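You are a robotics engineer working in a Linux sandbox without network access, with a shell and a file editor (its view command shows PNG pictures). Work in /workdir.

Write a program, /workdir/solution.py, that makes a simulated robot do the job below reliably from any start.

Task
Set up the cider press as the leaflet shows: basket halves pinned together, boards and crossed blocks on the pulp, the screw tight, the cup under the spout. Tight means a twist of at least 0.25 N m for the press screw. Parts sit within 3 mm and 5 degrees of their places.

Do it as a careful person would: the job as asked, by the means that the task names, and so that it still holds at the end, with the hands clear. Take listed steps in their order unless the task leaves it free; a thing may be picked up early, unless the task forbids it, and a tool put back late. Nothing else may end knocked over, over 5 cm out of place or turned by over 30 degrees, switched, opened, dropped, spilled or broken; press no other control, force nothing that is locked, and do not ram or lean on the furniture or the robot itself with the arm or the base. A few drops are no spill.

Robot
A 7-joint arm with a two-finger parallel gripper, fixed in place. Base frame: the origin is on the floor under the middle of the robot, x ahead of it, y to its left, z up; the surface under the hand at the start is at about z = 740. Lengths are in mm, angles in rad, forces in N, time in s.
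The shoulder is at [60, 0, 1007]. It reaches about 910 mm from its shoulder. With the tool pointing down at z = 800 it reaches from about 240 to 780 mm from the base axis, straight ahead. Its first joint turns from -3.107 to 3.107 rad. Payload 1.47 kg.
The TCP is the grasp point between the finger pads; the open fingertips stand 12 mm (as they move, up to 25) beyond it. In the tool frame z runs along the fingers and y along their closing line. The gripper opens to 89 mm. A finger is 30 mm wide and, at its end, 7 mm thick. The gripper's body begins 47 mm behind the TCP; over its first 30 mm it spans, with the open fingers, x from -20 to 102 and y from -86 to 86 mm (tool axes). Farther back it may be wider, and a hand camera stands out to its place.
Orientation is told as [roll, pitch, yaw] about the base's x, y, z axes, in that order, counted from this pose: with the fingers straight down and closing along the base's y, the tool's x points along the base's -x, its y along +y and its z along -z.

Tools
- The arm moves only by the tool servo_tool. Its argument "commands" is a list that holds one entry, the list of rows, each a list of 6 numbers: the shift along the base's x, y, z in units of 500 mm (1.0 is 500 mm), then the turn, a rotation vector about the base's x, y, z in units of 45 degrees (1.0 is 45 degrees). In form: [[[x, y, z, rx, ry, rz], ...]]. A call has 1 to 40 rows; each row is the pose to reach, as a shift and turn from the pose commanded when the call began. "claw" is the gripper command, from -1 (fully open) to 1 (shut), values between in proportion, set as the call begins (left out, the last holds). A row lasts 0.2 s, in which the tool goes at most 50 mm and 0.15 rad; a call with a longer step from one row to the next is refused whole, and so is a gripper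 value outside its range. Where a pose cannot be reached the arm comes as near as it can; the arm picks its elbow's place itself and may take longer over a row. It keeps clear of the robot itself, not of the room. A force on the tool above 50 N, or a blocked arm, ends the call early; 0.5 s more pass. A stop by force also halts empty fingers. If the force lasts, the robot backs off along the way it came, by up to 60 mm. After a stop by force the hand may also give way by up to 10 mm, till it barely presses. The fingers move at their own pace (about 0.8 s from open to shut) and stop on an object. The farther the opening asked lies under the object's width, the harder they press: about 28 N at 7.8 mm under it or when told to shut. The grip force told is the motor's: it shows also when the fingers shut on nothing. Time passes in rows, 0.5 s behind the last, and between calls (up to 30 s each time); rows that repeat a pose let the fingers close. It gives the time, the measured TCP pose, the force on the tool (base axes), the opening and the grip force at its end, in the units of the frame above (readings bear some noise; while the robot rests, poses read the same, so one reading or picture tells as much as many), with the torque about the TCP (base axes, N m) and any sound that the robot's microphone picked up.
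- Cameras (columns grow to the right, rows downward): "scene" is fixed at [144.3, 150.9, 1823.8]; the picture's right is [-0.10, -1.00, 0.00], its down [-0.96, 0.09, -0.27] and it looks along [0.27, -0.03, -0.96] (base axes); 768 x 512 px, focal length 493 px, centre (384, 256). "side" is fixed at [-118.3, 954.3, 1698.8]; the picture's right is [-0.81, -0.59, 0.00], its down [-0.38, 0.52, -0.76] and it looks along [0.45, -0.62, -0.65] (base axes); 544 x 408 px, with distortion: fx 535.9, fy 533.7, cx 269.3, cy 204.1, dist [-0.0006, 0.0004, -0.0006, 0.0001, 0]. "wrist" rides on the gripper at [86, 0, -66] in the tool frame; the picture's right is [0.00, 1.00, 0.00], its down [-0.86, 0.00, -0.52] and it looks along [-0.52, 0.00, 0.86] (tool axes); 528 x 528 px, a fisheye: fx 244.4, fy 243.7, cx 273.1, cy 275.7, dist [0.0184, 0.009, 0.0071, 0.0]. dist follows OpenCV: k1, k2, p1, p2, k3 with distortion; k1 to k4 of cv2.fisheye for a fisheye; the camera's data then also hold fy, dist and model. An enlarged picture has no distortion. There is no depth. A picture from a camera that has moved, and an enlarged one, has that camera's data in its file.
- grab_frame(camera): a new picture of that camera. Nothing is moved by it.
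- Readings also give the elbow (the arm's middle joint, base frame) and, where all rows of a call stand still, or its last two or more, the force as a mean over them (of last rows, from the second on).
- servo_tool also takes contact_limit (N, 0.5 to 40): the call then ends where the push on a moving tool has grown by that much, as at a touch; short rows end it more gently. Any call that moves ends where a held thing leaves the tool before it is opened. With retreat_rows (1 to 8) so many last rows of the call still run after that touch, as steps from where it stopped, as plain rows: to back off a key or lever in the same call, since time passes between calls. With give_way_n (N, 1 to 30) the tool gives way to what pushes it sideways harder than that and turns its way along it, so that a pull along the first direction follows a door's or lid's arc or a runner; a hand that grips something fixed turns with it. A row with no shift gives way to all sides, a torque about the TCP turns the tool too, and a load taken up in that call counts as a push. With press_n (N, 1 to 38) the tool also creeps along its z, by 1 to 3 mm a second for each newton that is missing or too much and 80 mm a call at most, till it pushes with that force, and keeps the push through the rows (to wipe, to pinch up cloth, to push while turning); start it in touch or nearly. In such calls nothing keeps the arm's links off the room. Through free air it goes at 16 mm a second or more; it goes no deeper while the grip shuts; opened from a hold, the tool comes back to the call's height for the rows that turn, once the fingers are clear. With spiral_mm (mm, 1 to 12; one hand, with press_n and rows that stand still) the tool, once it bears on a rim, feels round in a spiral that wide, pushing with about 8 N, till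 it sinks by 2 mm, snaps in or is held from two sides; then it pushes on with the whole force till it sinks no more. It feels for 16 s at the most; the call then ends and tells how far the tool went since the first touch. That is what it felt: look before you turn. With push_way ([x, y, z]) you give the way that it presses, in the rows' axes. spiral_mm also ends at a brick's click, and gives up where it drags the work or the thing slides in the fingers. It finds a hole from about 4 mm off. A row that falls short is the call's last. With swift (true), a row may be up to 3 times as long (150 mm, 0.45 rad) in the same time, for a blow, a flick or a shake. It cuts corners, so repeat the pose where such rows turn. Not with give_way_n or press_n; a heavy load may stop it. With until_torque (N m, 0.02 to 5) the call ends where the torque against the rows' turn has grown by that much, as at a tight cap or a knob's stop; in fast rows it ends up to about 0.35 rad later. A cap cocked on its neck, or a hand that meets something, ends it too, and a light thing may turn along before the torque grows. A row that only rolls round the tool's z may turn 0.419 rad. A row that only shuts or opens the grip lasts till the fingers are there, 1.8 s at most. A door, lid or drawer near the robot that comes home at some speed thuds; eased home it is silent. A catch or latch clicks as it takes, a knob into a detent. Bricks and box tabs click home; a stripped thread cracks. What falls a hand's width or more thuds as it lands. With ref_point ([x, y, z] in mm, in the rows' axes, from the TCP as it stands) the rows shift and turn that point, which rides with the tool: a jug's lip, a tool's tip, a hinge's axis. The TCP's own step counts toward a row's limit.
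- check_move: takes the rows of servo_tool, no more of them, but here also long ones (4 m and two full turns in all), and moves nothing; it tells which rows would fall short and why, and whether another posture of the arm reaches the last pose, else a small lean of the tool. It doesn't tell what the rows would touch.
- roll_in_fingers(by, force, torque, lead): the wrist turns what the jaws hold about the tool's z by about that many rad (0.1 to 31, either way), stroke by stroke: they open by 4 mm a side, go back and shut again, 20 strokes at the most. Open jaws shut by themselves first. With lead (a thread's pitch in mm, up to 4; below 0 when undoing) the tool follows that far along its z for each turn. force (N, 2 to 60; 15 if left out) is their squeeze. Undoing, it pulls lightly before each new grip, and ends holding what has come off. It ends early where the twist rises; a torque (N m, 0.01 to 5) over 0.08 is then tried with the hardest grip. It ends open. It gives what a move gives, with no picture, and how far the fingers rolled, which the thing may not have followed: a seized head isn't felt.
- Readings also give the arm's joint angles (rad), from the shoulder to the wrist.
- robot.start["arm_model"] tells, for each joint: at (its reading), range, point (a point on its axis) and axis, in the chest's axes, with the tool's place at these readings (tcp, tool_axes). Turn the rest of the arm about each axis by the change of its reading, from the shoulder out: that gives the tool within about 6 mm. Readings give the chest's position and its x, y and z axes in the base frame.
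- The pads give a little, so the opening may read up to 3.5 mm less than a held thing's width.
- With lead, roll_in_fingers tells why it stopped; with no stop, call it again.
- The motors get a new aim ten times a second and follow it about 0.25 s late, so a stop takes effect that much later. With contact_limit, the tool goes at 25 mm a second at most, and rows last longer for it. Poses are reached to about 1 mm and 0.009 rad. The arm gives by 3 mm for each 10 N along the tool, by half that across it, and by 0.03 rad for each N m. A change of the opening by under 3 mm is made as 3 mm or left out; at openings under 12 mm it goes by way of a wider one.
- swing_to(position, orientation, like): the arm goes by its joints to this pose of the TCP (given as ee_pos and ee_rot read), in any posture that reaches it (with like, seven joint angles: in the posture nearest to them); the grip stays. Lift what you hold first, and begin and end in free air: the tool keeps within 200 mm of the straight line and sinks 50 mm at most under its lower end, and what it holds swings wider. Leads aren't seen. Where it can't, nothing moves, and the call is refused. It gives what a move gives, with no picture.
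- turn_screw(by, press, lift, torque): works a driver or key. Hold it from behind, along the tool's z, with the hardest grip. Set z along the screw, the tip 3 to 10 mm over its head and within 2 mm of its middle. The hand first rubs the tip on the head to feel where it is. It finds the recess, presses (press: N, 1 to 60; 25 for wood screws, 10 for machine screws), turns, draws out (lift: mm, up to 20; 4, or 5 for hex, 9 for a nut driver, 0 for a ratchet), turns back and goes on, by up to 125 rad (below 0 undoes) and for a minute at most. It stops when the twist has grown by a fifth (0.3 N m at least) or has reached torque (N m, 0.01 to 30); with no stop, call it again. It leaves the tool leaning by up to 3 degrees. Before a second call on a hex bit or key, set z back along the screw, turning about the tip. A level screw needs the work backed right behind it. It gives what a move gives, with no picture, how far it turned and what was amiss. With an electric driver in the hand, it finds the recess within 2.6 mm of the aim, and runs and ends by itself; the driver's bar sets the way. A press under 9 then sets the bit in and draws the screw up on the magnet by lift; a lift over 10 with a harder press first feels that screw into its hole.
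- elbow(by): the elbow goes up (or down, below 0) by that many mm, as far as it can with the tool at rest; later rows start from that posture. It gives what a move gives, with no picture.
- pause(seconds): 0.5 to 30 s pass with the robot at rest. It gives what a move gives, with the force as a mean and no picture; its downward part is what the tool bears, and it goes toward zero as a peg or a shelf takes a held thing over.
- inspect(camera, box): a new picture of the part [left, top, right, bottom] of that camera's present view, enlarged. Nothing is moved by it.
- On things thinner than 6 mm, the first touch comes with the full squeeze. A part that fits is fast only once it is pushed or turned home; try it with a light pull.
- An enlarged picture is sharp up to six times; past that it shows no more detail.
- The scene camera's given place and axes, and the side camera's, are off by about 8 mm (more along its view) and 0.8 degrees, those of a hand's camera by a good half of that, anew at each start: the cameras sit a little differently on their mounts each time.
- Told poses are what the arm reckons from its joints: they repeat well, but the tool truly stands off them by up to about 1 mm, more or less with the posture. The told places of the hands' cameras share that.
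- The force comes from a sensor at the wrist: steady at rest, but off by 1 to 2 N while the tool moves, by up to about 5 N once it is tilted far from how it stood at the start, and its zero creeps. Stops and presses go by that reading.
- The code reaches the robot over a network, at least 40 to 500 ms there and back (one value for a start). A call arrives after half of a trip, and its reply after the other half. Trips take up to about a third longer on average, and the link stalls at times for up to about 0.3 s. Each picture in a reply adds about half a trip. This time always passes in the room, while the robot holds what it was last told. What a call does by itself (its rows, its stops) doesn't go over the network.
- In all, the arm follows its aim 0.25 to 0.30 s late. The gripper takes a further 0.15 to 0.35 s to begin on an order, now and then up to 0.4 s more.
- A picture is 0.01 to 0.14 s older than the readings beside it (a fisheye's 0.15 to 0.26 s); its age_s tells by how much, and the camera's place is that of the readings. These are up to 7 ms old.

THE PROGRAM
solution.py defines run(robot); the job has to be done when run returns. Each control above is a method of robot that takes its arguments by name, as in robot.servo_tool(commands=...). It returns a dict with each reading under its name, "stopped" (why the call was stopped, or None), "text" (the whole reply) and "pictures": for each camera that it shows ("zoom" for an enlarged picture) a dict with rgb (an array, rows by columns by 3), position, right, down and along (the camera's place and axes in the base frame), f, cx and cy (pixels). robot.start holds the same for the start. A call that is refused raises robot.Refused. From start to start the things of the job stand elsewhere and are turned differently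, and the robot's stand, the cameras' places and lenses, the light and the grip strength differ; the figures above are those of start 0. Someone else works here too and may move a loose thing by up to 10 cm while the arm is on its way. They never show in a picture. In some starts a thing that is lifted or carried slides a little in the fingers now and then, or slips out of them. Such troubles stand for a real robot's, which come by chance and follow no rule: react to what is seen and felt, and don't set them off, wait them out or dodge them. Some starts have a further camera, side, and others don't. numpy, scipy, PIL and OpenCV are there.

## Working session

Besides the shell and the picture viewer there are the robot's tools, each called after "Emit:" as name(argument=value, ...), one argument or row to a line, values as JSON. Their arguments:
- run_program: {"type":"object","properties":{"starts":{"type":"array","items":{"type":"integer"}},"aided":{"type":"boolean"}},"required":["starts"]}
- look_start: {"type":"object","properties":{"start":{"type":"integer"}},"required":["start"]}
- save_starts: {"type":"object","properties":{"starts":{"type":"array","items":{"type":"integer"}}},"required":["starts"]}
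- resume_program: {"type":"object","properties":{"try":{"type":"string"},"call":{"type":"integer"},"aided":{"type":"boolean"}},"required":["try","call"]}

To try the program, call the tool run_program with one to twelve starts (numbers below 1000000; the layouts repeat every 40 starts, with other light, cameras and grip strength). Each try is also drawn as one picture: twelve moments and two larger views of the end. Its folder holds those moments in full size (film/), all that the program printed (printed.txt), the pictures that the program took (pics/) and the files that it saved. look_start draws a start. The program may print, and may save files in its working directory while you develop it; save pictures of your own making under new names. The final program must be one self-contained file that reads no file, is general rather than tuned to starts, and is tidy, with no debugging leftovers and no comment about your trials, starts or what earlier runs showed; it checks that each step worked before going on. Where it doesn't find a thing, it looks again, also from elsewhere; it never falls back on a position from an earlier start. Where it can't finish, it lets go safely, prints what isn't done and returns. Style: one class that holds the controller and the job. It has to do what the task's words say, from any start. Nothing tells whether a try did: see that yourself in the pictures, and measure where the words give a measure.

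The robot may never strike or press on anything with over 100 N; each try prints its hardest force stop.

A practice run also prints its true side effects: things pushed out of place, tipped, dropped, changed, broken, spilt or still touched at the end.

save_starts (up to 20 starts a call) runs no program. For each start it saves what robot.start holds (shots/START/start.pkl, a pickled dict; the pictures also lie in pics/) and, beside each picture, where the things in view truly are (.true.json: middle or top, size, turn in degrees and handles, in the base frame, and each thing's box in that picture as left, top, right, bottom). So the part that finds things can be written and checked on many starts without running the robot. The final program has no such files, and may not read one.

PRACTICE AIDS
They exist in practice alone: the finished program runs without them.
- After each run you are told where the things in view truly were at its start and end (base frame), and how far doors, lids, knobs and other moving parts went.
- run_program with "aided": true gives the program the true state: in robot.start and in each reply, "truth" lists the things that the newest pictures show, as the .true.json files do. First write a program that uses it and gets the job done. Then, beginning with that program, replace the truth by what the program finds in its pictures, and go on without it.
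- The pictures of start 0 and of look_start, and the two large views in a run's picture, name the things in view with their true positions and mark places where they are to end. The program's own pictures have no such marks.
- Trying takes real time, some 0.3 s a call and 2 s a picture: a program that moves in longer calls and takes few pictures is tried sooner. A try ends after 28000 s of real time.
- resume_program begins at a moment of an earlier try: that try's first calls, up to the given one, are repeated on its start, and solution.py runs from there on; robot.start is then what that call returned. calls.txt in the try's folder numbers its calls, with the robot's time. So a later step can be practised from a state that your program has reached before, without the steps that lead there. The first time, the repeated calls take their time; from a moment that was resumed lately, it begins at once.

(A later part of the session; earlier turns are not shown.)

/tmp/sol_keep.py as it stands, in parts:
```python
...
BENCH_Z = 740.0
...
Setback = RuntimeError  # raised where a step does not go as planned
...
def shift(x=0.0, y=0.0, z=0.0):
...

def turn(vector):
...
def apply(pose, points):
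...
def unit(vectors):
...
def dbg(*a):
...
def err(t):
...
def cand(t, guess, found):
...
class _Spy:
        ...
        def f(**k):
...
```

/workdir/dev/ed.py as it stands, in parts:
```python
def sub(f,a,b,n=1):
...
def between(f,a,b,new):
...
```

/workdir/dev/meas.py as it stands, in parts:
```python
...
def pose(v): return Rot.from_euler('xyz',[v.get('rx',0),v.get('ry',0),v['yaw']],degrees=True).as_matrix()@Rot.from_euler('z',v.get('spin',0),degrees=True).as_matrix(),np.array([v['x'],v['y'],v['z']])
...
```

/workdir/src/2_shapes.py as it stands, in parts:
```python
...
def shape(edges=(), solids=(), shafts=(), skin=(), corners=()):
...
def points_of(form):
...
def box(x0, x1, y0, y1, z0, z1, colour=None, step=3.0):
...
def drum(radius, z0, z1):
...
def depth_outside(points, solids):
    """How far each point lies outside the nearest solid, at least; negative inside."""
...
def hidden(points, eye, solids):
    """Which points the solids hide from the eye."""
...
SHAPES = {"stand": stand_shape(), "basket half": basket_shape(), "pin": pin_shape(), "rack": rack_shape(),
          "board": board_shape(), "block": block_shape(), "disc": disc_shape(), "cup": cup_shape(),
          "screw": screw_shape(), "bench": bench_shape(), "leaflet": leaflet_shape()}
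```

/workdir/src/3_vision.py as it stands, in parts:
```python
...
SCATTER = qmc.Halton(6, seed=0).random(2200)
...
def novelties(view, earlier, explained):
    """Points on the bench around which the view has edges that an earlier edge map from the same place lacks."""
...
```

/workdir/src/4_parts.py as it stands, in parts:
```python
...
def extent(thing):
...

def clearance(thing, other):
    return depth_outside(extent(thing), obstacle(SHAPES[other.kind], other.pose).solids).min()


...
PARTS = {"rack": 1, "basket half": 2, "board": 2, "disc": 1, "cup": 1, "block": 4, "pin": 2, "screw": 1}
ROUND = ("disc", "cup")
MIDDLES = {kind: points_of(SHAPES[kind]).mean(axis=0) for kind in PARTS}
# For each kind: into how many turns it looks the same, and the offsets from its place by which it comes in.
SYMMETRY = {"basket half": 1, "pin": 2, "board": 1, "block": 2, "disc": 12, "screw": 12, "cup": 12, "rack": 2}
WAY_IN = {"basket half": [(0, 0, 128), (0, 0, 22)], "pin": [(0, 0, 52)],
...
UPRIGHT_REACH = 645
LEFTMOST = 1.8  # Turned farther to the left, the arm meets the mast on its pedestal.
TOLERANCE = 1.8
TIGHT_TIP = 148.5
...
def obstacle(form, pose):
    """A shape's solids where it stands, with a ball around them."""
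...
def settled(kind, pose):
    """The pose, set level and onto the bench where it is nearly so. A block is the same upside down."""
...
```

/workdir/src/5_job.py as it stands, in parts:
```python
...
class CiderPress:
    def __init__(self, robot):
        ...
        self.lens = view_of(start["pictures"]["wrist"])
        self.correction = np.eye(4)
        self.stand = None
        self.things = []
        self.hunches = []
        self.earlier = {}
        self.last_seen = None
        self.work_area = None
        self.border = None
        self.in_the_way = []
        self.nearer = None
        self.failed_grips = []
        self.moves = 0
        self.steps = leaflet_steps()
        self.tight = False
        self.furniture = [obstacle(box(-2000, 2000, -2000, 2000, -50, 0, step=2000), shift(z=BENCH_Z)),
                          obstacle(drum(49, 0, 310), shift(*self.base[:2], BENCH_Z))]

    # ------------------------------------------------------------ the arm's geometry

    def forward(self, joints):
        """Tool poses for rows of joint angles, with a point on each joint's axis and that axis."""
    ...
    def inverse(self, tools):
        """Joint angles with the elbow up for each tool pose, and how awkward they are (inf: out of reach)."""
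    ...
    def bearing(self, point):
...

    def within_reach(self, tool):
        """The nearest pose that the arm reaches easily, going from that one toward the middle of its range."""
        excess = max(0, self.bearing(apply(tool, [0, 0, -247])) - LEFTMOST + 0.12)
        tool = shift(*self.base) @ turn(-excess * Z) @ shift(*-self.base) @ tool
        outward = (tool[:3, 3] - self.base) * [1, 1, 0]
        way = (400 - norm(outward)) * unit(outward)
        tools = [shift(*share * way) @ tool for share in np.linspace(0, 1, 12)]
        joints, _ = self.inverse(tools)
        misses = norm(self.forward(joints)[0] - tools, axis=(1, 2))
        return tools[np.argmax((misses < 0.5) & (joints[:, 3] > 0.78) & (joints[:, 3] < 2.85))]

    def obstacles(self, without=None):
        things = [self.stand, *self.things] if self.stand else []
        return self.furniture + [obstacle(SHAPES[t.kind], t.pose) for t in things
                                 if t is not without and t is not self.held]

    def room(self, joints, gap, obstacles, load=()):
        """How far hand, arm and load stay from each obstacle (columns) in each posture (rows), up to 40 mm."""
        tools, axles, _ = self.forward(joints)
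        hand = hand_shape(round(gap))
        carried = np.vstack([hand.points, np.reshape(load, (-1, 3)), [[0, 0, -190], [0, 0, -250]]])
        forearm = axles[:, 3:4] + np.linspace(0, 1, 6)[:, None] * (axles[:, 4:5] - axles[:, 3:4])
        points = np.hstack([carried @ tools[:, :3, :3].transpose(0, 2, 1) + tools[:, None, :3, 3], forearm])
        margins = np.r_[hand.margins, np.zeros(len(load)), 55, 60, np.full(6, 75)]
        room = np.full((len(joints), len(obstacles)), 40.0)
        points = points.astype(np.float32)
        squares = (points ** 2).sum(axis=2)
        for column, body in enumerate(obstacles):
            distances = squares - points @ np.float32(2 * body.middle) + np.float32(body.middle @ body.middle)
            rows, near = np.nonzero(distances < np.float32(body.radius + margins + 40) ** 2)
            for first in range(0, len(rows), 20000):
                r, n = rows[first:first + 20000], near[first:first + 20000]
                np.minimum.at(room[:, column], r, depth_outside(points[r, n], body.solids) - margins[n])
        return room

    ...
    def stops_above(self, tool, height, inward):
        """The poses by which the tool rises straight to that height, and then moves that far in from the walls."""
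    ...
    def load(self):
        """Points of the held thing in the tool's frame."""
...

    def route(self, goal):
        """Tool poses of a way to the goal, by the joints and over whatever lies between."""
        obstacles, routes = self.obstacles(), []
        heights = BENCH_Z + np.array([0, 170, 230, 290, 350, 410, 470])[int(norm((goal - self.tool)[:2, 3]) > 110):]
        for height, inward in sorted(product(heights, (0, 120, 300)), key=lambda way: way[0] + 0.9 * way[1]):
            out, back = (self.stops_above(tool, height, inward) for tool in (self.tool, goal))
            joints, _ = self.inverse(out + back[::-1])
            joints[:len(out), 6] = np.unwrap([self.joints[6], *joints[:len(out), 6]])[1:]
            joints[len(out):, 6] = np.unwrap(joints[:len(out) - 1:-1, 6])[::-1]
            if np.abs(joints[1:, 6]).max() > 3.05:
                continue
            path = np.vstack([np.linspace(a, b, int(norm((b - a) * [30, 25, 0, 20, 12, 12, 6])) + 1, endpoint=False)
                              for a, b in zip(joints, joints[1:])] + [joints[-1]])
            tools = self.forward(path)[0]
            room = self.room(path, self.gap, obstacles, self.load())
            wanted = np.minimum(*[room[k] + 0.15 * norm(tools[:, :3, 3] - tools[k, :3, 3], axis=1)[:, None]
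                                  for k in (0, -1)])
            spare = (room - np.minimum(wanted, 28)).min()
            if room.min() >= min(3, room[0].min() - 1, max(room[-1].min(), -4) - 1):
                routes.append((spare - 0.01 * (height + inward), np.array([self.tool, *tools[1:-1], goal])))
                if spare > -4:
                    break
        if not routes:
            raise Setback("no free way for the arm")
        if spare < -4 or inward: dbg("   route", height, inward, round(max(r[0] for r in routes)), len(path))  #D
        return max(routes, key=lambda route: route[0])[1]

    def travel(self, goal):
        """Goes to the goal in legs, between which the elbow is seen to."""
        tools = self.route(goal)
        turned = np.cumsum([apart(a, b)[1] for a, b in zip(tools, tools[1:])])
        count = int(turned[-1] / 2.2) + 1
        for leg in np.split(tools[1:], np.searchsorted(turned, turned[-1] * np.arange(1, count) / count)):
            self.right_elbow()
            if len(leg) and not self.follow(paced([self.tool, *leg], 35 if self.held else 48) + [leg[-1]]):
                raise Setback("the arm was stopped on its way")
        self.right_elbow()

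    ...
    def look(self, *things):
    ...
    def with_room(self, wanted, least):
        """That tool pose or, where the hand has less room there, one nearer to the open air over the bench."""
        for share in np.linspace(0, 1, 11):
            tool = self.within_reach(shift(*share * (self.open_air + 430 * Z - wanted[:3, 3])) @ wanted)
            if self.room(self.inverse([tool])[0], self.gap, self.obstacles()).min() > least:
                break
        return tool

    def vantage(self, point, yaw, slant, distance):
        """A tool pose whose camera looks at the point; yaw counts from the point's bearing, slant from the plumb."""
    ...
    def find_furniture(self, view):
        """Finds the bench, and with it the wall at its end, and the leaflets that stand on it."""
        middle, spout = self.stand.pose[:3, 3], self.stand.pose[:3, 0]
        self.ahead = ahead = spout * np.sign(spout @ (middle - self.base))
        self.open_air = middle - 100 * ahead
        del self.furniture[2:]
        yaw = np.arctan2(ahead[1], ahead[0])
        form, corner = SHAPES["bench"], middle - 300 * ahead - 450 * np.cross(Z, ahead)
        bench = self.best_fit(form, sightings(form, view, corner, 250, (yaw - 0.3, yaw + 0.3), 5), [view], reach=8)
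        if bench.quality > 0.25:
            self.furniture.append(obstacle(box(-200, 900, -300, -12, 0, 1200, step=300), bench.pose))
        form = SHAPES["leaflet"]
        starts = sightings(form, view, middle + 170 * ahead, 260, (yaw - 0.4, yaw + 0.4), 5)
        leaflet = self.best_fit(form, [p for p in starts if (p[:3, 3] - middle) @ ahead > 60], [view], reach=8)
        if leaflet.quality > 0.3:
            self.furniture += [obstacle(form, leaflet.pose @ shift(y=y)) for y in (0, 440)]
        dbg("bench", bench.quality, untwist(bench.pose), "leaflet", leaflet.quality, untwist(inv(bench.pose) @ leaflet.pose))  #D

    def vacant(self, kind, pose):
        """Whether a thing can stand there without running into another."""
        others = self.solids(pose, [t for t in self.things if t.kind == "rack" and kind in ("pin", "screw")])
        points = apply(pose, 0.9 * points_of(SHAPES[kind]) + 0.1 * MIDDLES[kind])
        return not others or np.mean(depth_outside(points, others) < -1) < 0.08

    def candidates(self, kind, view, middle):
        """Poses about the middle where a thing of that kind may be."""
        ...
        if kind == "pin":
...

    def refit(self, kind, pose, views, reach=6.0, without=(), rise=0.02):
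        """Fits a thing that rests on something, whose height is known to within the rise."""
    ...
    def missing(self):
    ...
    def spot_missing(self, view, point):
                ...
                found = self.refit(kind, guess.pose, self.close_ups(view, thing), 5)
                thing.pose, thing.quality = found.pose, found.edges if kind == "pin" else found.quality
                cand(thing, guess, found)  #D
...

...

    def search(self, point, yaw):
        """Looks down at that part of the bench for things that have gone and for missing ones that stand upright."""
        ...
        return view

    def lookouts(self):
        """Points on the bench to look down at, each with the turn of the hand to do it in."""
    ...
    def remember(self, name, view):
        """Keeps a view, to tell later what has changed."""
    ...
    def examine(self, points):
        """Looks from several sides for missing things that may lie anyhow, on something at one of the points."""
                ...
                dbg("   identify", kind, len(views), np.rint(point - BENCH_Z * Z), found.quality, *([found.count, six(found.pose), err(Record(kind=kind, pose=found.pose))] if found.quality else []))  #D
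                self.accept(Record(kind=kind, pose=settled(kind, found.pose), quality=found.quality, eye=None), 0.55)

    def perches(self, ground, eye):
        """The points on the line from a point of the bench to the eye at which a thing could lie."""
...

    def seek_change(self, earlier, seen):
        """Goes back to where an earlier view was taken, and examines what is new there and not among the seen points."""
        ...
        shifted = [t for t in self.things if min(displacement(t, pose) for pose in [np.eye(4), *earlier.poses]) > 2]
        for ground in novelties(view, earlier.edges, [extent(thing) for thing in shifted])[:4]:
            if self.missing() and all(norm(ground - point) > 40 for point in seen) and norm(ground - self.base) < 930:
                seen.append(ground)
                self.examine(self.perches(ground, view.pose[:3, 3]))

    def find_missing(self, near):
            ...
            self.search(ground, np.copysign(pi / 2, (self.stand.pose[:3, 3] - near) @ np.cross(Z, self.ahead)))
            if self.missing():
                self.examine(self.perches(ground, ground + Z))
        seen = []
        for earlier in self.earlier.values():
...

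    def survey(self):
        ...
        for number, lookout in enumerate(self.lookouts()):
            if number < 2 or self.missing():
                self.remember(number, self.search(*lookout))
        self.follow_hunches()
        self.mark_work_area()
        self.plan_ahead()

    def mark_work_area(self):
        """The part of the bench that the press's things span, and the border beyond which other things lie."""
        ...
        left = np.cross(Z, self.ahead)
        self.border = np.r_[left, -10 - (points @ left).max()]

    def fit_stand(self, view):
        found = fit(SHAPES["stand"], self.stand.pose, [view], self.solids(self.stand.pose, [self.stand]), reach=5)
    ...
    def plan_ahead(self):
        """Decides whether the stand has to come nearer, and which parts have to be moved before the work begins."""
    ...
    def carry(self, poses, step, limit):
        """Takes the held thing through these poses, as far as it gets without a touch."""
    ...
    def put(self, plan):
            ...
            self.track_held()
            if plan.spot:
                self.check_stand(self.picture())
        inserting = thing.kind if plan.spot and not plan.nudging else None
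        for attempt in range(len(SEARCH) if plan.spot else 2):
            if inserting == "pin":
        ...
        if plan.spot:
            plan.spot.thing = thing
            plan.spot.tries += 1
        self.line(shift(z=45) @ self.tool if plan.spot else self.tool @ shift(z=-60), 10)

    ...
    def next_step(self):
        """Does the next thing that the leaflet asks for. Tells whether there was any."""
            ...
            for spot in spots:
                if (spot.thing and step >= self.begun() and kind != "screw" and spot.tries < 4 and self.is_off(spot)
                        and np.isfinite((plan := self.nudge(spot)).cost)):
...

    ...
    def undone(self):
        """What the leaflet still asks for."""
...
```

```bash
cd /workdir/dev; cat > /tmp/e.py <<'EOF'
from ed import *
sub('4','''MIDDLES = {kind: points_of(SHAPES[kind]).mean(axis=0) for kind in PARTS}
''','''MIDDLES = {kind: points_of(SHAPES[kind]).mean(axis=0) for kind in PARTS}
INSIDES = {kind: inside_of(SHAPES[kind]) for kind in PARTS}
''')
sub('4','''def clearance(thing, other):''','''def inside_of(form):
    """Some points spread through the body of a shape."""
    points = form.corners.min(axis=0) + SCATTER[:, :3] * np.ptp(form.corners, axis=0)
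    return points[depth_outside(points, form.solids) < -1][:300]


def clearance(thing, other):''')
sub('4','''LEFTMOST = 1.8  # Turned farther to the left, the arm meets the mast on its pedestal.
''','''# The mast on the robot's pedestal, from the first joint, and how far that joint may turn toward it.
MAST = np.array([-160, 165, 0])
LEFTMOST = 1.8
''')
sub('5','''                          obstacle(drum(49, 0, 310), shift(*self.base[:2], BENCH_Z))]
''','''                          obstacle(drum(49, 0, 310), shift(*self.base[:2], BENCH_Z)),
                          obstacle(drum(22, 0, 1000), shift(*(self.base + MAST)[:2], BENCH_Z))]
''')
sub('5','del self.furniture[2:]','del self.furniture[3:]')
between('5','''    def within_reach(self''','''    def obstacles(self''','''    def within_reach(self, tool, fold=2.85):
        """The nearest pose that the arm reaches easily, going from that one toward the middle of its range."""
        excess = max(0, self.bearing(apply(tool, [0, 0, -247])) - LEFTMOST + 0.12)
        tool = shift(*self.base) @ turn(-excess * Z) @ shift(*-self.base) @ tool
        outward = (tool[:3, 3] - self.base) * [1, 1, 0]
        way = (400 - norm(outward)) * unit(outward)
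        tools = [shift(*share * way) @ tool for share in np.linspace(0, 1, 12)]
        joints, _ = self.inverse(tools)
        reached, axles, _ = self.forward(joints)
        return tools[np.argmax((norm(reached - tools, axis=(1, 2)) < 0.5) & (joints[:, 3] > 0.78) & (joints[:, 3] < fold)
                               & (norm((axles[:, 3] - self.base - MAST)[:, :2], axis=1) > 125))]

''')
sub('5','''            tool = self.within_reach(shift(*share * (self.open_air + 430 * Z - wanted[:3, 3])) @ wanted)
            if self.room(self.inverse([tool])[0], self.gap, self.obstacles()).min() > least:
''','''            tool = self.within_reach(shift(*share * (self.open_air + 430 * Z - wanted[:3, 3])) @ wanted, 2.65)
            joints, strain = self.inverse([tool])
            if np.isfinite(strain[0]) and self.room(joints, self.gap, self.obstacles()).min() > least:
''')
between('5','''    def vacant(self''','''    def candidates''','''    def vacant(self, kind, pose):
        """Whether a thing can stand there without running into another; a block just sighted may be a part of it."""
        others = self.solids(pose, [t for t in self.things if t.kind == "block" != kind and t.eye is not None])
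        overlap = np.mean(depth_outside(apply(pose, INSIDES[kind]), others) < -1) if others else 0
        return overlap < (0.2 if kind in ("pin", "screw") else 0.08)

''')
between('5','''                thing.pose, thing.quality = found.pose, found.edges if kind''','''    def search(self''','''                cand(Record(kind=kind, pose=found.pose), guess, found)  #D
                if self.vacant(kind, found.pose):
                    self.accept(kind, found, 0.62, thing.eye)

    def accept(self, kind, found, least, eye=None):
        """Takes note of a thing that was seen from the eye, or keeps it as a hunch. What was seen through it was not real."""
        thing = Record(kind=kind, pose=found.pose, eye=eye, doubt=least - (found.edges if kind == "pin" else found.quality))
        if thing.doubt < 0:
            solids = obstacle(SHAPES[kind], thing.pose).solids
            self.things = [t for t in self.things
                           if t.eye is None or hidden(apply(t.pose, INSIDES[t.kind]), t.eye, solids).mean() < 0.35]
            self.things.append(thing)
        elif thing.doubt < min(0.17, least - 0.45):
            self.hunches.append(thing)

    def look_again(self):
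        """Looks from closer by at the doubtful sightings of what is still missing."""
        fresh = sorted((t for t in self.hunches if t.eye is not None), key=lambda thing: thing.doubt)
        self.hunches = [t for t in self.hunches if t.eye is None]
        for thing in fresh:
            if thing.kind in self.missing() and self.vacant(thing.kind, thing.pose):
                self.travel(self.vantage(apply(thing.pose, MIDDLES[thing.kind]), pi, 0.15, 300))
                found = self.refit(thing.kind, thing.pose, [self.look(thing)], 6, rise=0.5)
                dbg("   again", thing.kind, thing.doubt, found.quality, found.edges, err(Record(kind=thing.kind, pose=found.pose)))  #D
                found.pose = settled(thing.kind, found.pose)
                self.accept(thing.kind, found, 0.6)

    def follow_hunches(self):
        """Takes the best of the doubtful sightings for what is still missing after a search."""
        self.look_again()
        hunches, self.hunches = self.hunches, []
        for thing in sorted(hunches, key=lambda thing: thing.doubt):
            if thing.kind in self.missing() and self.vacant(thing.kind, thing.pose):
                dbg("   hunch", thing.kind, thing.doubt, err(thing))  #D
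                self.things.append(thing)
        for thing in self.things:
            thing.eye = None
        dbg("missing", self.missing())  #D

''')
sub('5','''                self.accept(Record(kind=kind, pose=settled(kind, found.pose), quality=found.quality, eye=None), 0.55)
''','''                found.pose = settled(kind, found.pose)
                self.accept(kind, found, 0.7 if kind == "block" else 0.56)
''')
sub('5','''        for ground in novelties(view, earlier.edges, [extent(thing) for thing in shifted])[:4]:
            if self.missing() and all(norm(ground - point) > 40 for point in seen) and norm(ground - self.base) < 930:
''','''        self.look_again()
        for ground in [*filter(self.on_bench, novelties(view, earlier.edges, [extent(thing) for thing in shifted]))][:4]:
            if self.missing() and all(norm(ground - point) > 40 for point in seen):
''')
sub('5','''    def seek_change(self''','''    def on_bench(self, ground):
        """Whether that point belongs to the part of the bench that the arm can work on."""
        return 200 < norm((ground - self.base)[:2]) < 900 and ground @ self.ahead > self.front

    def seek_change(self''')
sub('5','''            if self.missing():
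                self.examine(self.perches(ground, ground + Z))
''','''            self.look_again()
            if self.missing():
                self.examine(self.perches(ground, ground + Z))
''')
sub('5','''        self.border = np.r_[left, -10 - (points @ left).max()]
''','''        self.border = np.r_[left, -10 - (points @ left).max()]
        self.front = (points @ self.ahead).min() - 100
''')
sub('5','''        self.border = None
''','''        self.border = None
        self.front = None
''')
sub('5','''            if number < 2 or self.missing():
                self.remember(number, self.search(*lookout))
''','''            if number < 2 or self.missing():
                self.remember(number, self.search(*lookout))
            if number:
                self.look_again()
''')
sub('5','''            plan.spot.thing = thing
            plan.spot.tries += 1
''','''            plan.spot.thing = thing
''')
sub('5','''        inserting = thing.kind if plan.spot and not plan.nudging else None
''','''        if plan.spot:
            plan.spot.tries += 1
        inserting = thing.kind if plan.spot and not plan.nudging else None
''')
sub('5','spot.tries < 4','spot.tries < 5')
EOF
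PYTHONPATH=. python3 /tmp/e.py; cd ..; grep -n "def novelties" -A24 src/3_vision.py; grep -n "def drum" -A8 src/2_shapes.py; sed -n '/def find_missing/,/def survey/p' src/5_job.py
```

```text
220:def novelties(view, earlier, explained):
221-    """Points on the bench around which the view has edges that an earlier edge map from the same place lacks."""
222-    fresh = ramp(edge_map(view) - 1.2 * maximum_filter(earlier, 3), 0.08, 0.35)
223-    fresh *= cv2.erode(uncovered(view, explained), np.ones((7, 7)))
224-    steps = np.arange(-650, 650, 2.5)
225-    ground = np.dstack([*np.meshgrid(steps, steps), np.zeros((len(steps),) * 2)]) + [*view.pose[:2, 3], BENCH_Z + 8]
226-    pixels = project(view, ground)
227-    merit = cv2.GaussianBlur(sample(fresh, pixels) * in_picture(view, pixels), (0, 0), 9)
228-    peaks = (merit == maximum_filter(merit, 35)) & (merit > 0.02)
229-    dbg("   novel", np.sort(merit[peaks])[::-1][:6] * 100, *np.rint(ground[peaks][np.argsort(-merit[peaks])][:4, :2]))  #D
230-    return ground[peaks][np.argsort(-merit[peaks])]
231-
232-
233-def sightings(form, view, middle, half, yaws=(0, 2 * pi), cell=2.5, count=6):
234-    """Poses on the bench, in a square about the middle, where the shape's top matches the picture."""
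235-    above = np.array([0, 0, 1e5])
236-    edges = outline_of(form, above)
237-    edges = edges[(np.abs(edges[:, 5]) < 0.7) & ~hidden(edges[:, :3] + [0, 0, 0.2], above, form.solids)]
238-    tops = np.lexsort((-edges[:, 2], *np.rint(edges[:, :2]).T))
239-    edges = edges[tops[np.r_[True, np.diff(np.rint(edges[tops, :2]), axis=0).any(axis=1)]]]
240-    edges = edges[np.random.default_rng(0).permutation(len(edges))[:110]]
241-    skin = form.skin[~hidden(form.skin[:, :3], above, form.solids)]
242-    radius = norm(np.vstack([edges[:, :2], skin[:, :2]]), axis=1).max()
243-    border, size = int(radius / cell) + 2, 2 * int(half / cell) + 1
244-    steps = cell * (np.arange(size + 2 * border) - border - size // 2)
91:def drum(radius, z0, z1):
92-    return joined(solid(rim(radius, 20), z0, z1), arc(radius, z0), arc(radius, z1),
93-                  shape(shafts=[0, 0, z0, 0, 0, z1, radius]))
94-
95-
96-def around(form, angles):
97-    return joined(*[moved(turn(a * Z), form) for a in angles])
98-
99-
    def find_missing(self, near):
        """Looks for the missing things: near that point, where something has changed, and over the whole bench."""
        if near is not None and self.missing():
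            ground = np.r_[near[:2], BENCH_Z]
            self.search(ground, np.copysign(pi / 2, (self.stand.pose[:3, 3] - near) @ np.cross(Z, self.ahead)))
            self.look_again()
            if self.missing():
                self.examine(self.perches(ground, ground + Z))
        seen = []
        for earlier in self.earlier.values():
            if self.missing():
                self.seek_change(earlier, seen)
        for lookout in self.lookouts():
            if self.missing():
                self.search(*lookout)
        self.follow_hunches()

    def survey(self):
```

```bash
cd /workdir; cat > dev/routesim.py <<'EOF'
# dry run of the real take/put/travel code without perception; reports setbacks and tight routes
import sys; sys.path.insert(0,'/workdir/dev'); import lib; from lib import *
lib.VERBOSE=False
W=pickle.load(open('/workdir/dev/worlds.pkl','rb'))
class Dry(CiderPress):
    def follow(s,poses,**o):
        J,strain=s.inverse(poses); miss=norm(s.forward(J)[0]-np.array(poses),axis=(1,2))
        if miss.max()>3: s.log.append('unreach%d:%s'%(miss.max(),s.stage))
        j7=np.unwrap([s.joints[6],*J[:,6]])
        if abs(j7).max()>3.1: s.log.append('roll:'+s.stage)
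        e=s.forward(J)[1][:,3]; d=norm((e-s.base-MAST)[:,:2],axis=1).min()
        if d<105: s.log.append('mast%d:%s'%(d,s.stage))
        s.tool=poses[-1]; s.joints=J[-1].copy(); s.joints[6]=j7[-1]; s.blocked=False
        if s.held: s.held.pose=s.tool@s.held.in_hand
        return True
    def set_opening(s,o): s.opening=o; s.gap=o if o>0 else s.width-1.5
    def right_elbow(s): pass
    def picture(s,c=None): return None
    def look_at(s,p): return None
    def track(s,*a,**k): return 0
    def track_held(s): pass
    def check_loose(s,*a): return True
    def check_stand(s,v): pass
    def take(s,p): s.width=p.grip.width; s.stage=p.thing.kind[:3]; CiderPress.take(s,p)
    def insert_pin(s,p,a): s.carry([p.target],8,5)
    def review(s): s.set_opening(88); s.travel(s.vantage(s.stand.pose[:3,3]-20*s.ahead,pi,0,450))
    def draw_stand_in(s): s.stand.pose=s.nearer.pose; s.nearer=None
    def tighten(s,screw): s.tight=True; screw.pose=shift(z=-13.5)@screw.pose
    def route(s,goal):
        t=CiderPress.route(s,goal); return t
def world(n):
    st=pickle.load(open(f'/workdir/shots/{n}/start.pkl','rb')); job=Dry(Record(start=st,Refused=KeyError)); w=W[n]; job.log=[]; job.stage='start'
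    job.stand=Record(kind='stand',pose=w['stand']); job.furniture=job.furniture+w['furniture'][2:]
    job.things=[Record(kind=k,pose=p,eye=None) for k,p in w['things']]
    job.ahead=job.stand.pose[:3,0]*np.sign(job.stand.pose[:3,0]@(job.stand.pose[:3,3]-job.base)); job.open_air=job.stand.pose[:3,3]-100*job.ahead; job.mark_work_area()
    return job
def attempt(job,f,name):
    try: f()
    except Setback as e: job.log.append(f'SETBACK {name} {e}')
if __name__=='__main__':
  mode=sys.argv[1]
  for n in (map(int,sys.argv[2:]) if len(sys.argv)>2 else range(40)):
    job=world(n); t0=time.time()
    if 'v' in mode:
        rng=np.random.default_rng(n); job.stage='look'
        attempt(job,job.review,'review')
        for p,y in job.lookouts(): attempt(job,lambda:job.travel(job.vantage(p,y,0,450)),'lookout')
        job.stage='examine'; left=np.cross(Z,job.ahead)
        for _ in range(5):
            p=job.stand.pose[:3,3]+rng.uniform(-280,200)*job.ahead+rng.uniform(-420,500)*left
            if job.on_bench(p):
                for y,sl in ((pi/2,0),(1.0,.6),(-1.0,.6),(pi,.6)): attempt(job,lambda:job.travel(job.vantage(p+15*Z,y,sl,320)),f'examine{np.rint(p[:2])}{y:.1f}')
    if 'j' in mode:
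        attempt(job,job.review,'review'); job.plan_ahead()
        def go():
            while job.next_step(): pass
        attempt(job,go,job.stage)
    print(n,f't{time.time()-t0:.0f}',job.undone() if 'j' in mode else '',dict(Counter(job.log)),flush=True)
EOF
export OMP_NUM_THREADS=1; (python3 dev/routesim.py v $(seq 0 2 39) > /tmp/p0.txt 2>&1 &) ; python3 dev/routesim.py v $(seq 1 2 39) > /tmp/p1.txt 2>&1; sleep 10; sort -n /tmp/p0.txt /tmp/p1.txt | grep -v '{}$' | cut -c1-250
```

```text
21 t1  {'roll:look': 1}
23 t1  {'unreach26:look': 1}
33 t1  {'roll:look': 1}
```

```bash
cd /workdir; export OMP_NUM_THREADS=1; (python3 dev/routesim.py j $(seq 0 2 39) > /tmp/p0.txt 2>&1 &) ; python3 dev/routesim.py j $(seq 1 2 39) > /tmp/p1.txt 2>&1; while pgrep -f routesim >/dev/null; do sleep 3; done; sort -n /tmp/p0.txt /tmp/p1.txt | grep -v '\[\] {}$' | cut -c1-250; cat /tmp/p0.txt /tmp/p1.txt | wc -l
```

```text
7 t36 ['screw', 'cup', 'tightening the screw'] {'SETBACK start no free way for the arm': 1}
18 t25 ['screw', 'cup', 'tightening the screw'] {'SETBACK start no free way for the arm': 1}
21 t24 [] {'roll:start': 1}
23 t46 [] {'unreach26:start': 1}
33 t18 [] {'roll:start': 1}
40
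```

```bash
cd /workdir; export OMP_NUM_THREADS=1; cat > /tmp/s.py <<'EOF'
import sys; sys.path.insert(0,'/workdir/dev')
from routesim import *
import traceback
for n in (7,18):
    job=world(n); job.review(); job.plan_ahead()
    orig=job.route
    def route(goal):
        job.goal=goal; return orig(goal)
    job.route=route
    try:
        while job.next_step(): pass
    except Setback:
        print(n,[f.name for f in traceback.extract_tb(sys.exc_info()[2])], job.held and job.held.kind)
        names=['floor','col','mast','wall','leaf','leaf2','stand']+[x.kind for x in job.things if x is not job.held]; obs=job.obstacles()
        for nm,t in (('from',job.tool),('goal',job.goal)):
            j,s=job.inverse([t]); r=job.room(j,job.gap,obs,job.load())[0]; print(nm,np.rint(t[:3,3]),t[:3,2].round(2),j[0].round(2),s,{a:round(b) for a,b in zip(names,r) if b<25})
        for h,i in ((170,0),(230,0),(290,0),(350,0),(350,120),(410,300)):
            for nm,t in (('from',job.tool),('goal',job.goal)):
                st=job.stops_above(t,740+h,i); j,s=job.inverse(st); r=job.room(j,job.gap,obs,job.load()).min(axis=0); print('  ',h,i,nm,np.rint(st[-1][:3,3]),j[-1].round(2),{a:round(b) for a,b in zip(names,r) if b<5})
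EOF
python3 /tmp/s.py
```

```text
7 ['<module>', 'next_step', 'carry_out', 'put', 'travel', 'route', 'route', 'route'] screw
from [ 713. -103.  813.] [-0.08  0.09 -0.99] [-0.18  0.92  0.    1.09  0.08  1.22  0.67] [0.] {'stand': 16, 'basket half': 15, 'pin': 15}
goal [ 600. -231.  813.] [ 0.    0.02 -1.  ] [-0.41  0.57  0.    1.7   0.03  0.87 -2.  ] [0.] {}
   170 0 from [ 713. -103.  910.] [-0.19  0.86  0.    0.92  0.08  1.46  0.69] {'stand': 0}
   170 0 goal [ 600. -231.  910.] [-0.41  0.45  0.    1.61  0.02  1.1  -1.99] {}
   230 0 from [ 689. -100.  970.] [-0.19  0.73  0.    0.97  0.08  1.53  0.69] {'stand': 0}
   230 0 goal [ 600. -231.  970.] [-0.41  0.41  0.    1.49  0.02  1.25 -1.99] {}
   290 0 from [ 666.  -96. 1030.] [-0.19  0.64  0.    0.95  0.08  1.65  0.7 ] {}
   290 0 goal [ 600. -231. 1030.] [-0.41  0.4   0.    1.33  0.02  1.42 -1.99] {}
   350 0 from [ 642.  -92. 1090.] [-0.19  0.59  0.    0.84  0.08  1.8   0.71] {}
   350 0 goal [ 600. -231. 1090.] [-0.41  0.45  0.    1.09  0.02  1.61 -1.98] {}
   350 120 from [ 593.   17. 1090.] [-0.01  0.28  0.    1.32  0.09  1.62  0.87] {}
   350 120 goal [ 590. -112. 1090.] [-0.22  0.24  0.    1.39  0.02  1.52 -1.79] {}
   410 300 from [ 577.   54. 1150.] [0.05 0.29 0.   1.13 0.1  1.79 0.96] {}
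   410 300 goal [ 577.   54. 1150.] [ 0.09  0.21  0.    1.26  0.02  1.68 -1.48] {}
18 ['<module>', 'next_step', 'carry_out', 'put', 'travel', 'route', 'route', 'route'] screw
from [ 329. -207.  813.] [ 0.31 -0.04 -0.95] [-0.64 -0.24  0.    2.89  0.63  0.25 -1.09] [0.58] {'col': 19, 'wall': 4}
goal [ 604.  191. 1124.] [ 0.45 -0.74 -0.5 ] [ 0.72  0.34  0.    1.45 -1.02  1.61 -1.29] [0.03] {'disc': 22}
   170 0 from [ 337. -214.  910.] [-0.73 -0.52  0.    2.78  0.29  0.63 -0.8 ] {'wall': -3}
   170 0 goal [ 604.  191. 1124.] [ 0.72  0.34  0.    1.45 -1.02  1.61 -1.29] {}
   230 0 from [ 355. -227.  970.] [-0.74 -0.53  0.    2.61  0.24  0.81 -0.74] {'wall': -16}
   230 0 goal [ 604.  191. 1124.] [ 0.72  0.34  0.    1.45 -1.02  1.61 -1.29] {}
   290 0 from [ 364. -234. 1030.] [-0.75 -0.53  0.    2.44  0.21  0.98 -0.7 ] {'wall': -23}
   290 0 goal [ 604.  191. 1124.] [ 0.72  0.34  0.    1.45 -1.02  1.61 -1.29] {}
   350 0 from [ 364. -234. 1090.] [-0.76 -0.54  0.    2.27  0.2   1.15 -0.67] {'wall': -23}
   350 0 goal [ 604.  191. 1124.] [ 0.72  0.34  0.    1.45 -1.02  1.61 -1.29] {}
   350 120 from [ 409. -123. 1090.] [-0.38 -0.62  0.    2.34  0.08  1.12 -0.26] {'wall': -23}
   350 120 goal [ 508.  182. 1124.] [ 0.84  0.08  0.    1.78 -0.98  1.67 -1.18] {}
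   410 300 from [ 461.   51. 1150.] [ 0.18 -0.47  0.    2.06 -0.1   1.25  0.34] {'wall': -20}
   410 300 goal [ 508.  182. 1150.] [ 0.84  0.07  0.    1.72 -0.99  1.71 -1.23] {}
```

```bash
cd /workdir/dev; cat > /tmp/e.py <<'EOF'
from ed import *
sub('5','''        way = (400 - norm(outward)) * unit(outward)
''','''        way = 400 * unit(outward if norm(outward) > 400 else (self.open_air - self.base) * [1, 1, 0]) - outward
''')
between('5','''    def route(self''','''    def travel(self''','''    def routes(self, goal, first, last):
        """Ways to the goal, by the joints and over whatever lies between, each with its merit.

        They begin with the first sidestep and end with the last.
        """
        obstacles = self.obstacles()
        heights = BENCH_Z + np.array([0, 170, 230, 290, 350, 410, 470])[int(norm((goal - self.tool)[:2, 3]) > 110):]
        for height, inward in sorted(product(heights, (0, 120, 300)), key=lambda way: way[0] + 0.9 * way[1]):
            out, back = ([tool] * int(step.any()) + self.stops_above(shift(*step) @ tool, height, inward)
                         for tool, step in ((self.tool, first), (goal, last)))
            joints, _ = self.inverse(out + back[::-1])
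            joints[:len(out), 6] = np.unwrap([self.joints[6], *joints[:len(out), 6]])[1:]
            joints[len(out):, 6] = np.unwrap(joints[:len(out) - 1:-1, 6])[::-1]
            if np.abs(joints[1:, 6]).max() > 3.05:
                continue
            path = np.vstack([np.linspace(a, b, int(norm((b - a) * [30, 25, 0, 20, 12, 12, 6])) + 1, endpoint=False)
                              for a, b in zip(joints, joints[1:])] + [joints[-1]])
            tools = self.forward(path)[0]
            room = self.room(path, self.gap, obstacles, self.load())
            wanted = np.minimum(*[room[k] + 0.15 * norm(tools[:, :3, 3] - tools[k, :3, 3], axis=1)[:, None]
                                  for k in (0, -1)])
            spare = (room - np.minimum(wanted, 28)).min()
            if room.min() >= min(3, room[0].min() - 1, max(room[-1].min(), -4) - 1):
                yield spare - 0.01 * (height + inward), np.array([self.tool, *tools[1:-1], goal])
                if spare > -4:
                    return

    def route(self, goal):
        """Tool poses of the best way to the goal; where there is no room to rise, with a sidestep at one end."""
        none, steps = np.zeros(3), 30 * np.array([X, -X, Y, -Y])
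        for ends in ([(none, none)], [*product(steps, [none]), *product([none], steps)]):
            if routes := [route for first, last in ends for route in self.routes(goal, first, last)]:
                if len(ends) > 1 or max(r[0] for r in routes) < -22: dbg("   route", len(ends), round(max(r[0] for r in routes)))  #D
                return max(routes, key=lambda route: route[0])[1]
        raise Setback("no free way for the arm")

''')
EOF
PYTHONPATH=. python3 /tmp/e.py; cd ..; export OMP_NUM_THREADS=1; (python3 dev/routesim.py vj $(seq 0 2 39) > /tmp/p0.txt 2>&1 &) ; python3 dev/routesim.py vj $(seq 1 2 39) > /tmp/p1.txt 2>&1; while pgrep -f routesim.py >/dev/null; do sleep 3; done; sort -n /tmp/p0.txt /tmp/p1.txt | grep -v '\[\] {}$' | cut -c1-250; cat /tmp/p0.txt /tmp/p1.txt | wc -l
```

```text
18 t36 ['screw', 'cup', 'tightening the screw'] {'SETBACK examine no free way for the arm': 1}
21 t26 [] {'roll:look': 1}
23 t49 [] {'unreach26:look': 1}
33 t20 [] {'roll:look': 1}
40
```

```bash
cd /workdir; export OMP_NUM_THREADS=1; sed -i 's/for n in (7,18)/for n in (18,)/' /tmp/s.py; python3 /tmp/s.py
```

```text
18 ['<module>', 'next_step', 'carry_out', 'take', 'take', 'travel', 'route', 'route', 'route'] None
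from [431. 150. 905.] [ 0.31 -0.04 -0.95] [ 0.44 -0.31  0.    2.63 -0.32  0.57  0.83] [0.] {}
goal [ 307. -204.  845.] [ 0.31 -0.04 -0.95] [-0.73 -0.45  0.    2.94  0.44  0.41 -0.97] [0.37] {'col': 11, 'wall': 16}
   170 0 from [431. 150. 910.] [ 0.44 -0.32  0.    2.63 -0.31  0.59  0.82] {}
   170 0 goal [397.  54. 910.] [ 0.2  -0.58  0.    2.84 -0.18  0.6   0.48] {'col': -9}
   230 0 from [431. 150. 970.] [ 0.46 -0.42  0.    2.53 -0.25  0.79  0.76] {}
   230 0 goal [363. -43. 970.] [-0.14 -0.86  0.    2.82 -0.    0.87  0.  ] {'col': 4, 'mast': -8}
   290 0 from [ 431.  150. 1030.] [ 0.47 -0.47  0.    2.39 -0.22  0.97  0.71] {}
   290 0 goal [ 363.  -43. 1030.] [-0.14 -0.88  0.    2.66 -0.    1.06  0.  ] {'mast': -16}
   350 0 from [ 431.  150. 1090.] [ 0.48 -0.48  0.    2.23 -0.2   1.14  0.68] {}
   350 0 goal [ 363.  -43. 1090.] [-0.14 -0.86  0.    2.47 -0.    1.21  0.  ] {'mast': -20}
   350 120 from [ 508.  182. 1090.] [ 0.46 -0.2   0.    1.98 -0.2   1.1   0.67] {}
   350 120 goal [ 428.   58. 1090.] [ 0.22 -0.6   0.    2.32 -0.12  1.13  0.39] {'mast': -20}
   410 300 from [ 508.  182. 1150.] [ 0.47 -0.18  0.    1.8  -0.19  1.27  0.64] {}
   410 300 goal [ 508.  182. 1150.] [ 0.47 -0.18  0.    1.8  -0.19  1.27  0.64] {'mast': -23}
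```

```bash
cd /workdir/dev; cat > /tmp/e.py <<'EOF'
from ed import *
between('5','''    def within_reach(self''','''    def obstacles(self''','''    def within_reach(self, tool, fold=2.85):
        """The nearest pose that the arm reaches easily, going from that one toward the middle of its range."""
        excess = max(0, self.bearing(apply(tool, [0, 0, -247])) - LEFTMOST + 0.12)
        tool = shift(*self.base) @ turn(-excess * Z) @ shift(*-self.base) @ tool
        outward = (tool[:3, 3] - self.base) * [1, 1, 0]
        tools = [shift(*share * (400 * unit(outward) - outward)) @ tool for share in np.linspace(0, 1, 12)]
        joints, _ = self.inverse(tools)
        misses = norm(self.forward(joints)[0] - tools, axis=(1, 2))
        return tools[np.argmax((misses < 0.5) & (joints[:, 3] > 0.78) & (joints[:, 3] < fold))]

''')
sub('5','''            if np.isfinite(strain[0]) and self.room(joints, self.gap, self.obstacles()).min() > least:
''','''            from_mast = norm((self.forward(joints)[1][0, 3] - self.base - MAST)[:2])
            if np.isfinite(strain[0]) and from_mast > 125 and self.room(joints, self.gap, self.obstacles()).min() > least:
''')
sub('5','''        """That tool pose or, where the hand has less room there, one nearer to the open air over the bench."""''',
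'''        """That tool pose or, where hand or elbow lack room there, one nearer to the open air over the bench."""''')
sub('5','''            rows, near = np.nonzero(distances < np.float32(body.radius + margins + 40) ** 2)
''','''            distances[:, -6:] += 1e9 * (body is self.mast)  # the arm keeps its links off the mast by itself
            rows, near = np.nonzero(distances < np.float32(body.radius + margins + 40) ** 2)
''')
sub('5','''        self.furniture = [obstacle(box(-2000, 2000, -2000, 2000, -50, 0, step=2000), shift(z=BENCH_Z)),
                          obstacle(drum(49, 0, 310), shift(*self.base[:2], BENCH_Z)),
                          obstacle(drum(22, 0, 1000), shift(*(self.base + MAST)[:2], BENCH_Z))]
''','''        self.mast = obstacle(drum(22, 0, 1000), shift(*(self.base + MAST)[:2], BENCH_Z))
        self.furniture = [obstacle(box(-2000, 2000, -2000, 2000, -50, 0, step=2000), shift(z=BENCH_Z)),
                          obstacle(drum(49, 0, 310), shift(*self.base[:2], BENCH_Z)), self.mast]
''')
EOF
PYTHONPATH=. python3 /tmp/e.py; cd ..; export OMP_NUM_THREADS=1; (python3 dev/routesim.py vj $(seq 0 2 39) > /tmp/p0.txt 2>&1 &) ; python3 dev/routesim.py vj $(seq 1 2 39) > /tmp/p1.txt 2>&1; while pgrep -f routesim.py >/dev/null; do sleep 3; done; sort -n /tmp/p0.txt /tmp/p1.txt | grep -v '\[\] {}$' | cut -c1-250; cat /tmp/p0.txt /tmp/p1.txt | wc -l
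```

```text
0 t38 [] {'mast46:examine': 1, 'mast33:examine': 1, 'mast99:examine': 1}
4 t17 [] {'mast102:pin': 1}
6 t21 [] {'mast74:scr': 1}
21 t25 [] {'roll:look': 1}
23 t45 [] {'unreach26:look': 1}
26 t20 [] {'mast104:pin': 1, 'mast99:pin': 1}
31 t19 [] {'mast82:scr': 2, 'mast91:scr': 2, 'mast84:scr': 1}
33 t20 [] {'roll:look': 1}
35 t19 [] {'mast54:examine': 1, 'mast50:examine': 1, 'mast84:examine': 1}
36 t21 [] {'mast65:scr': 1}
39 t30 [] {'mast98:pin': 1}
40
```

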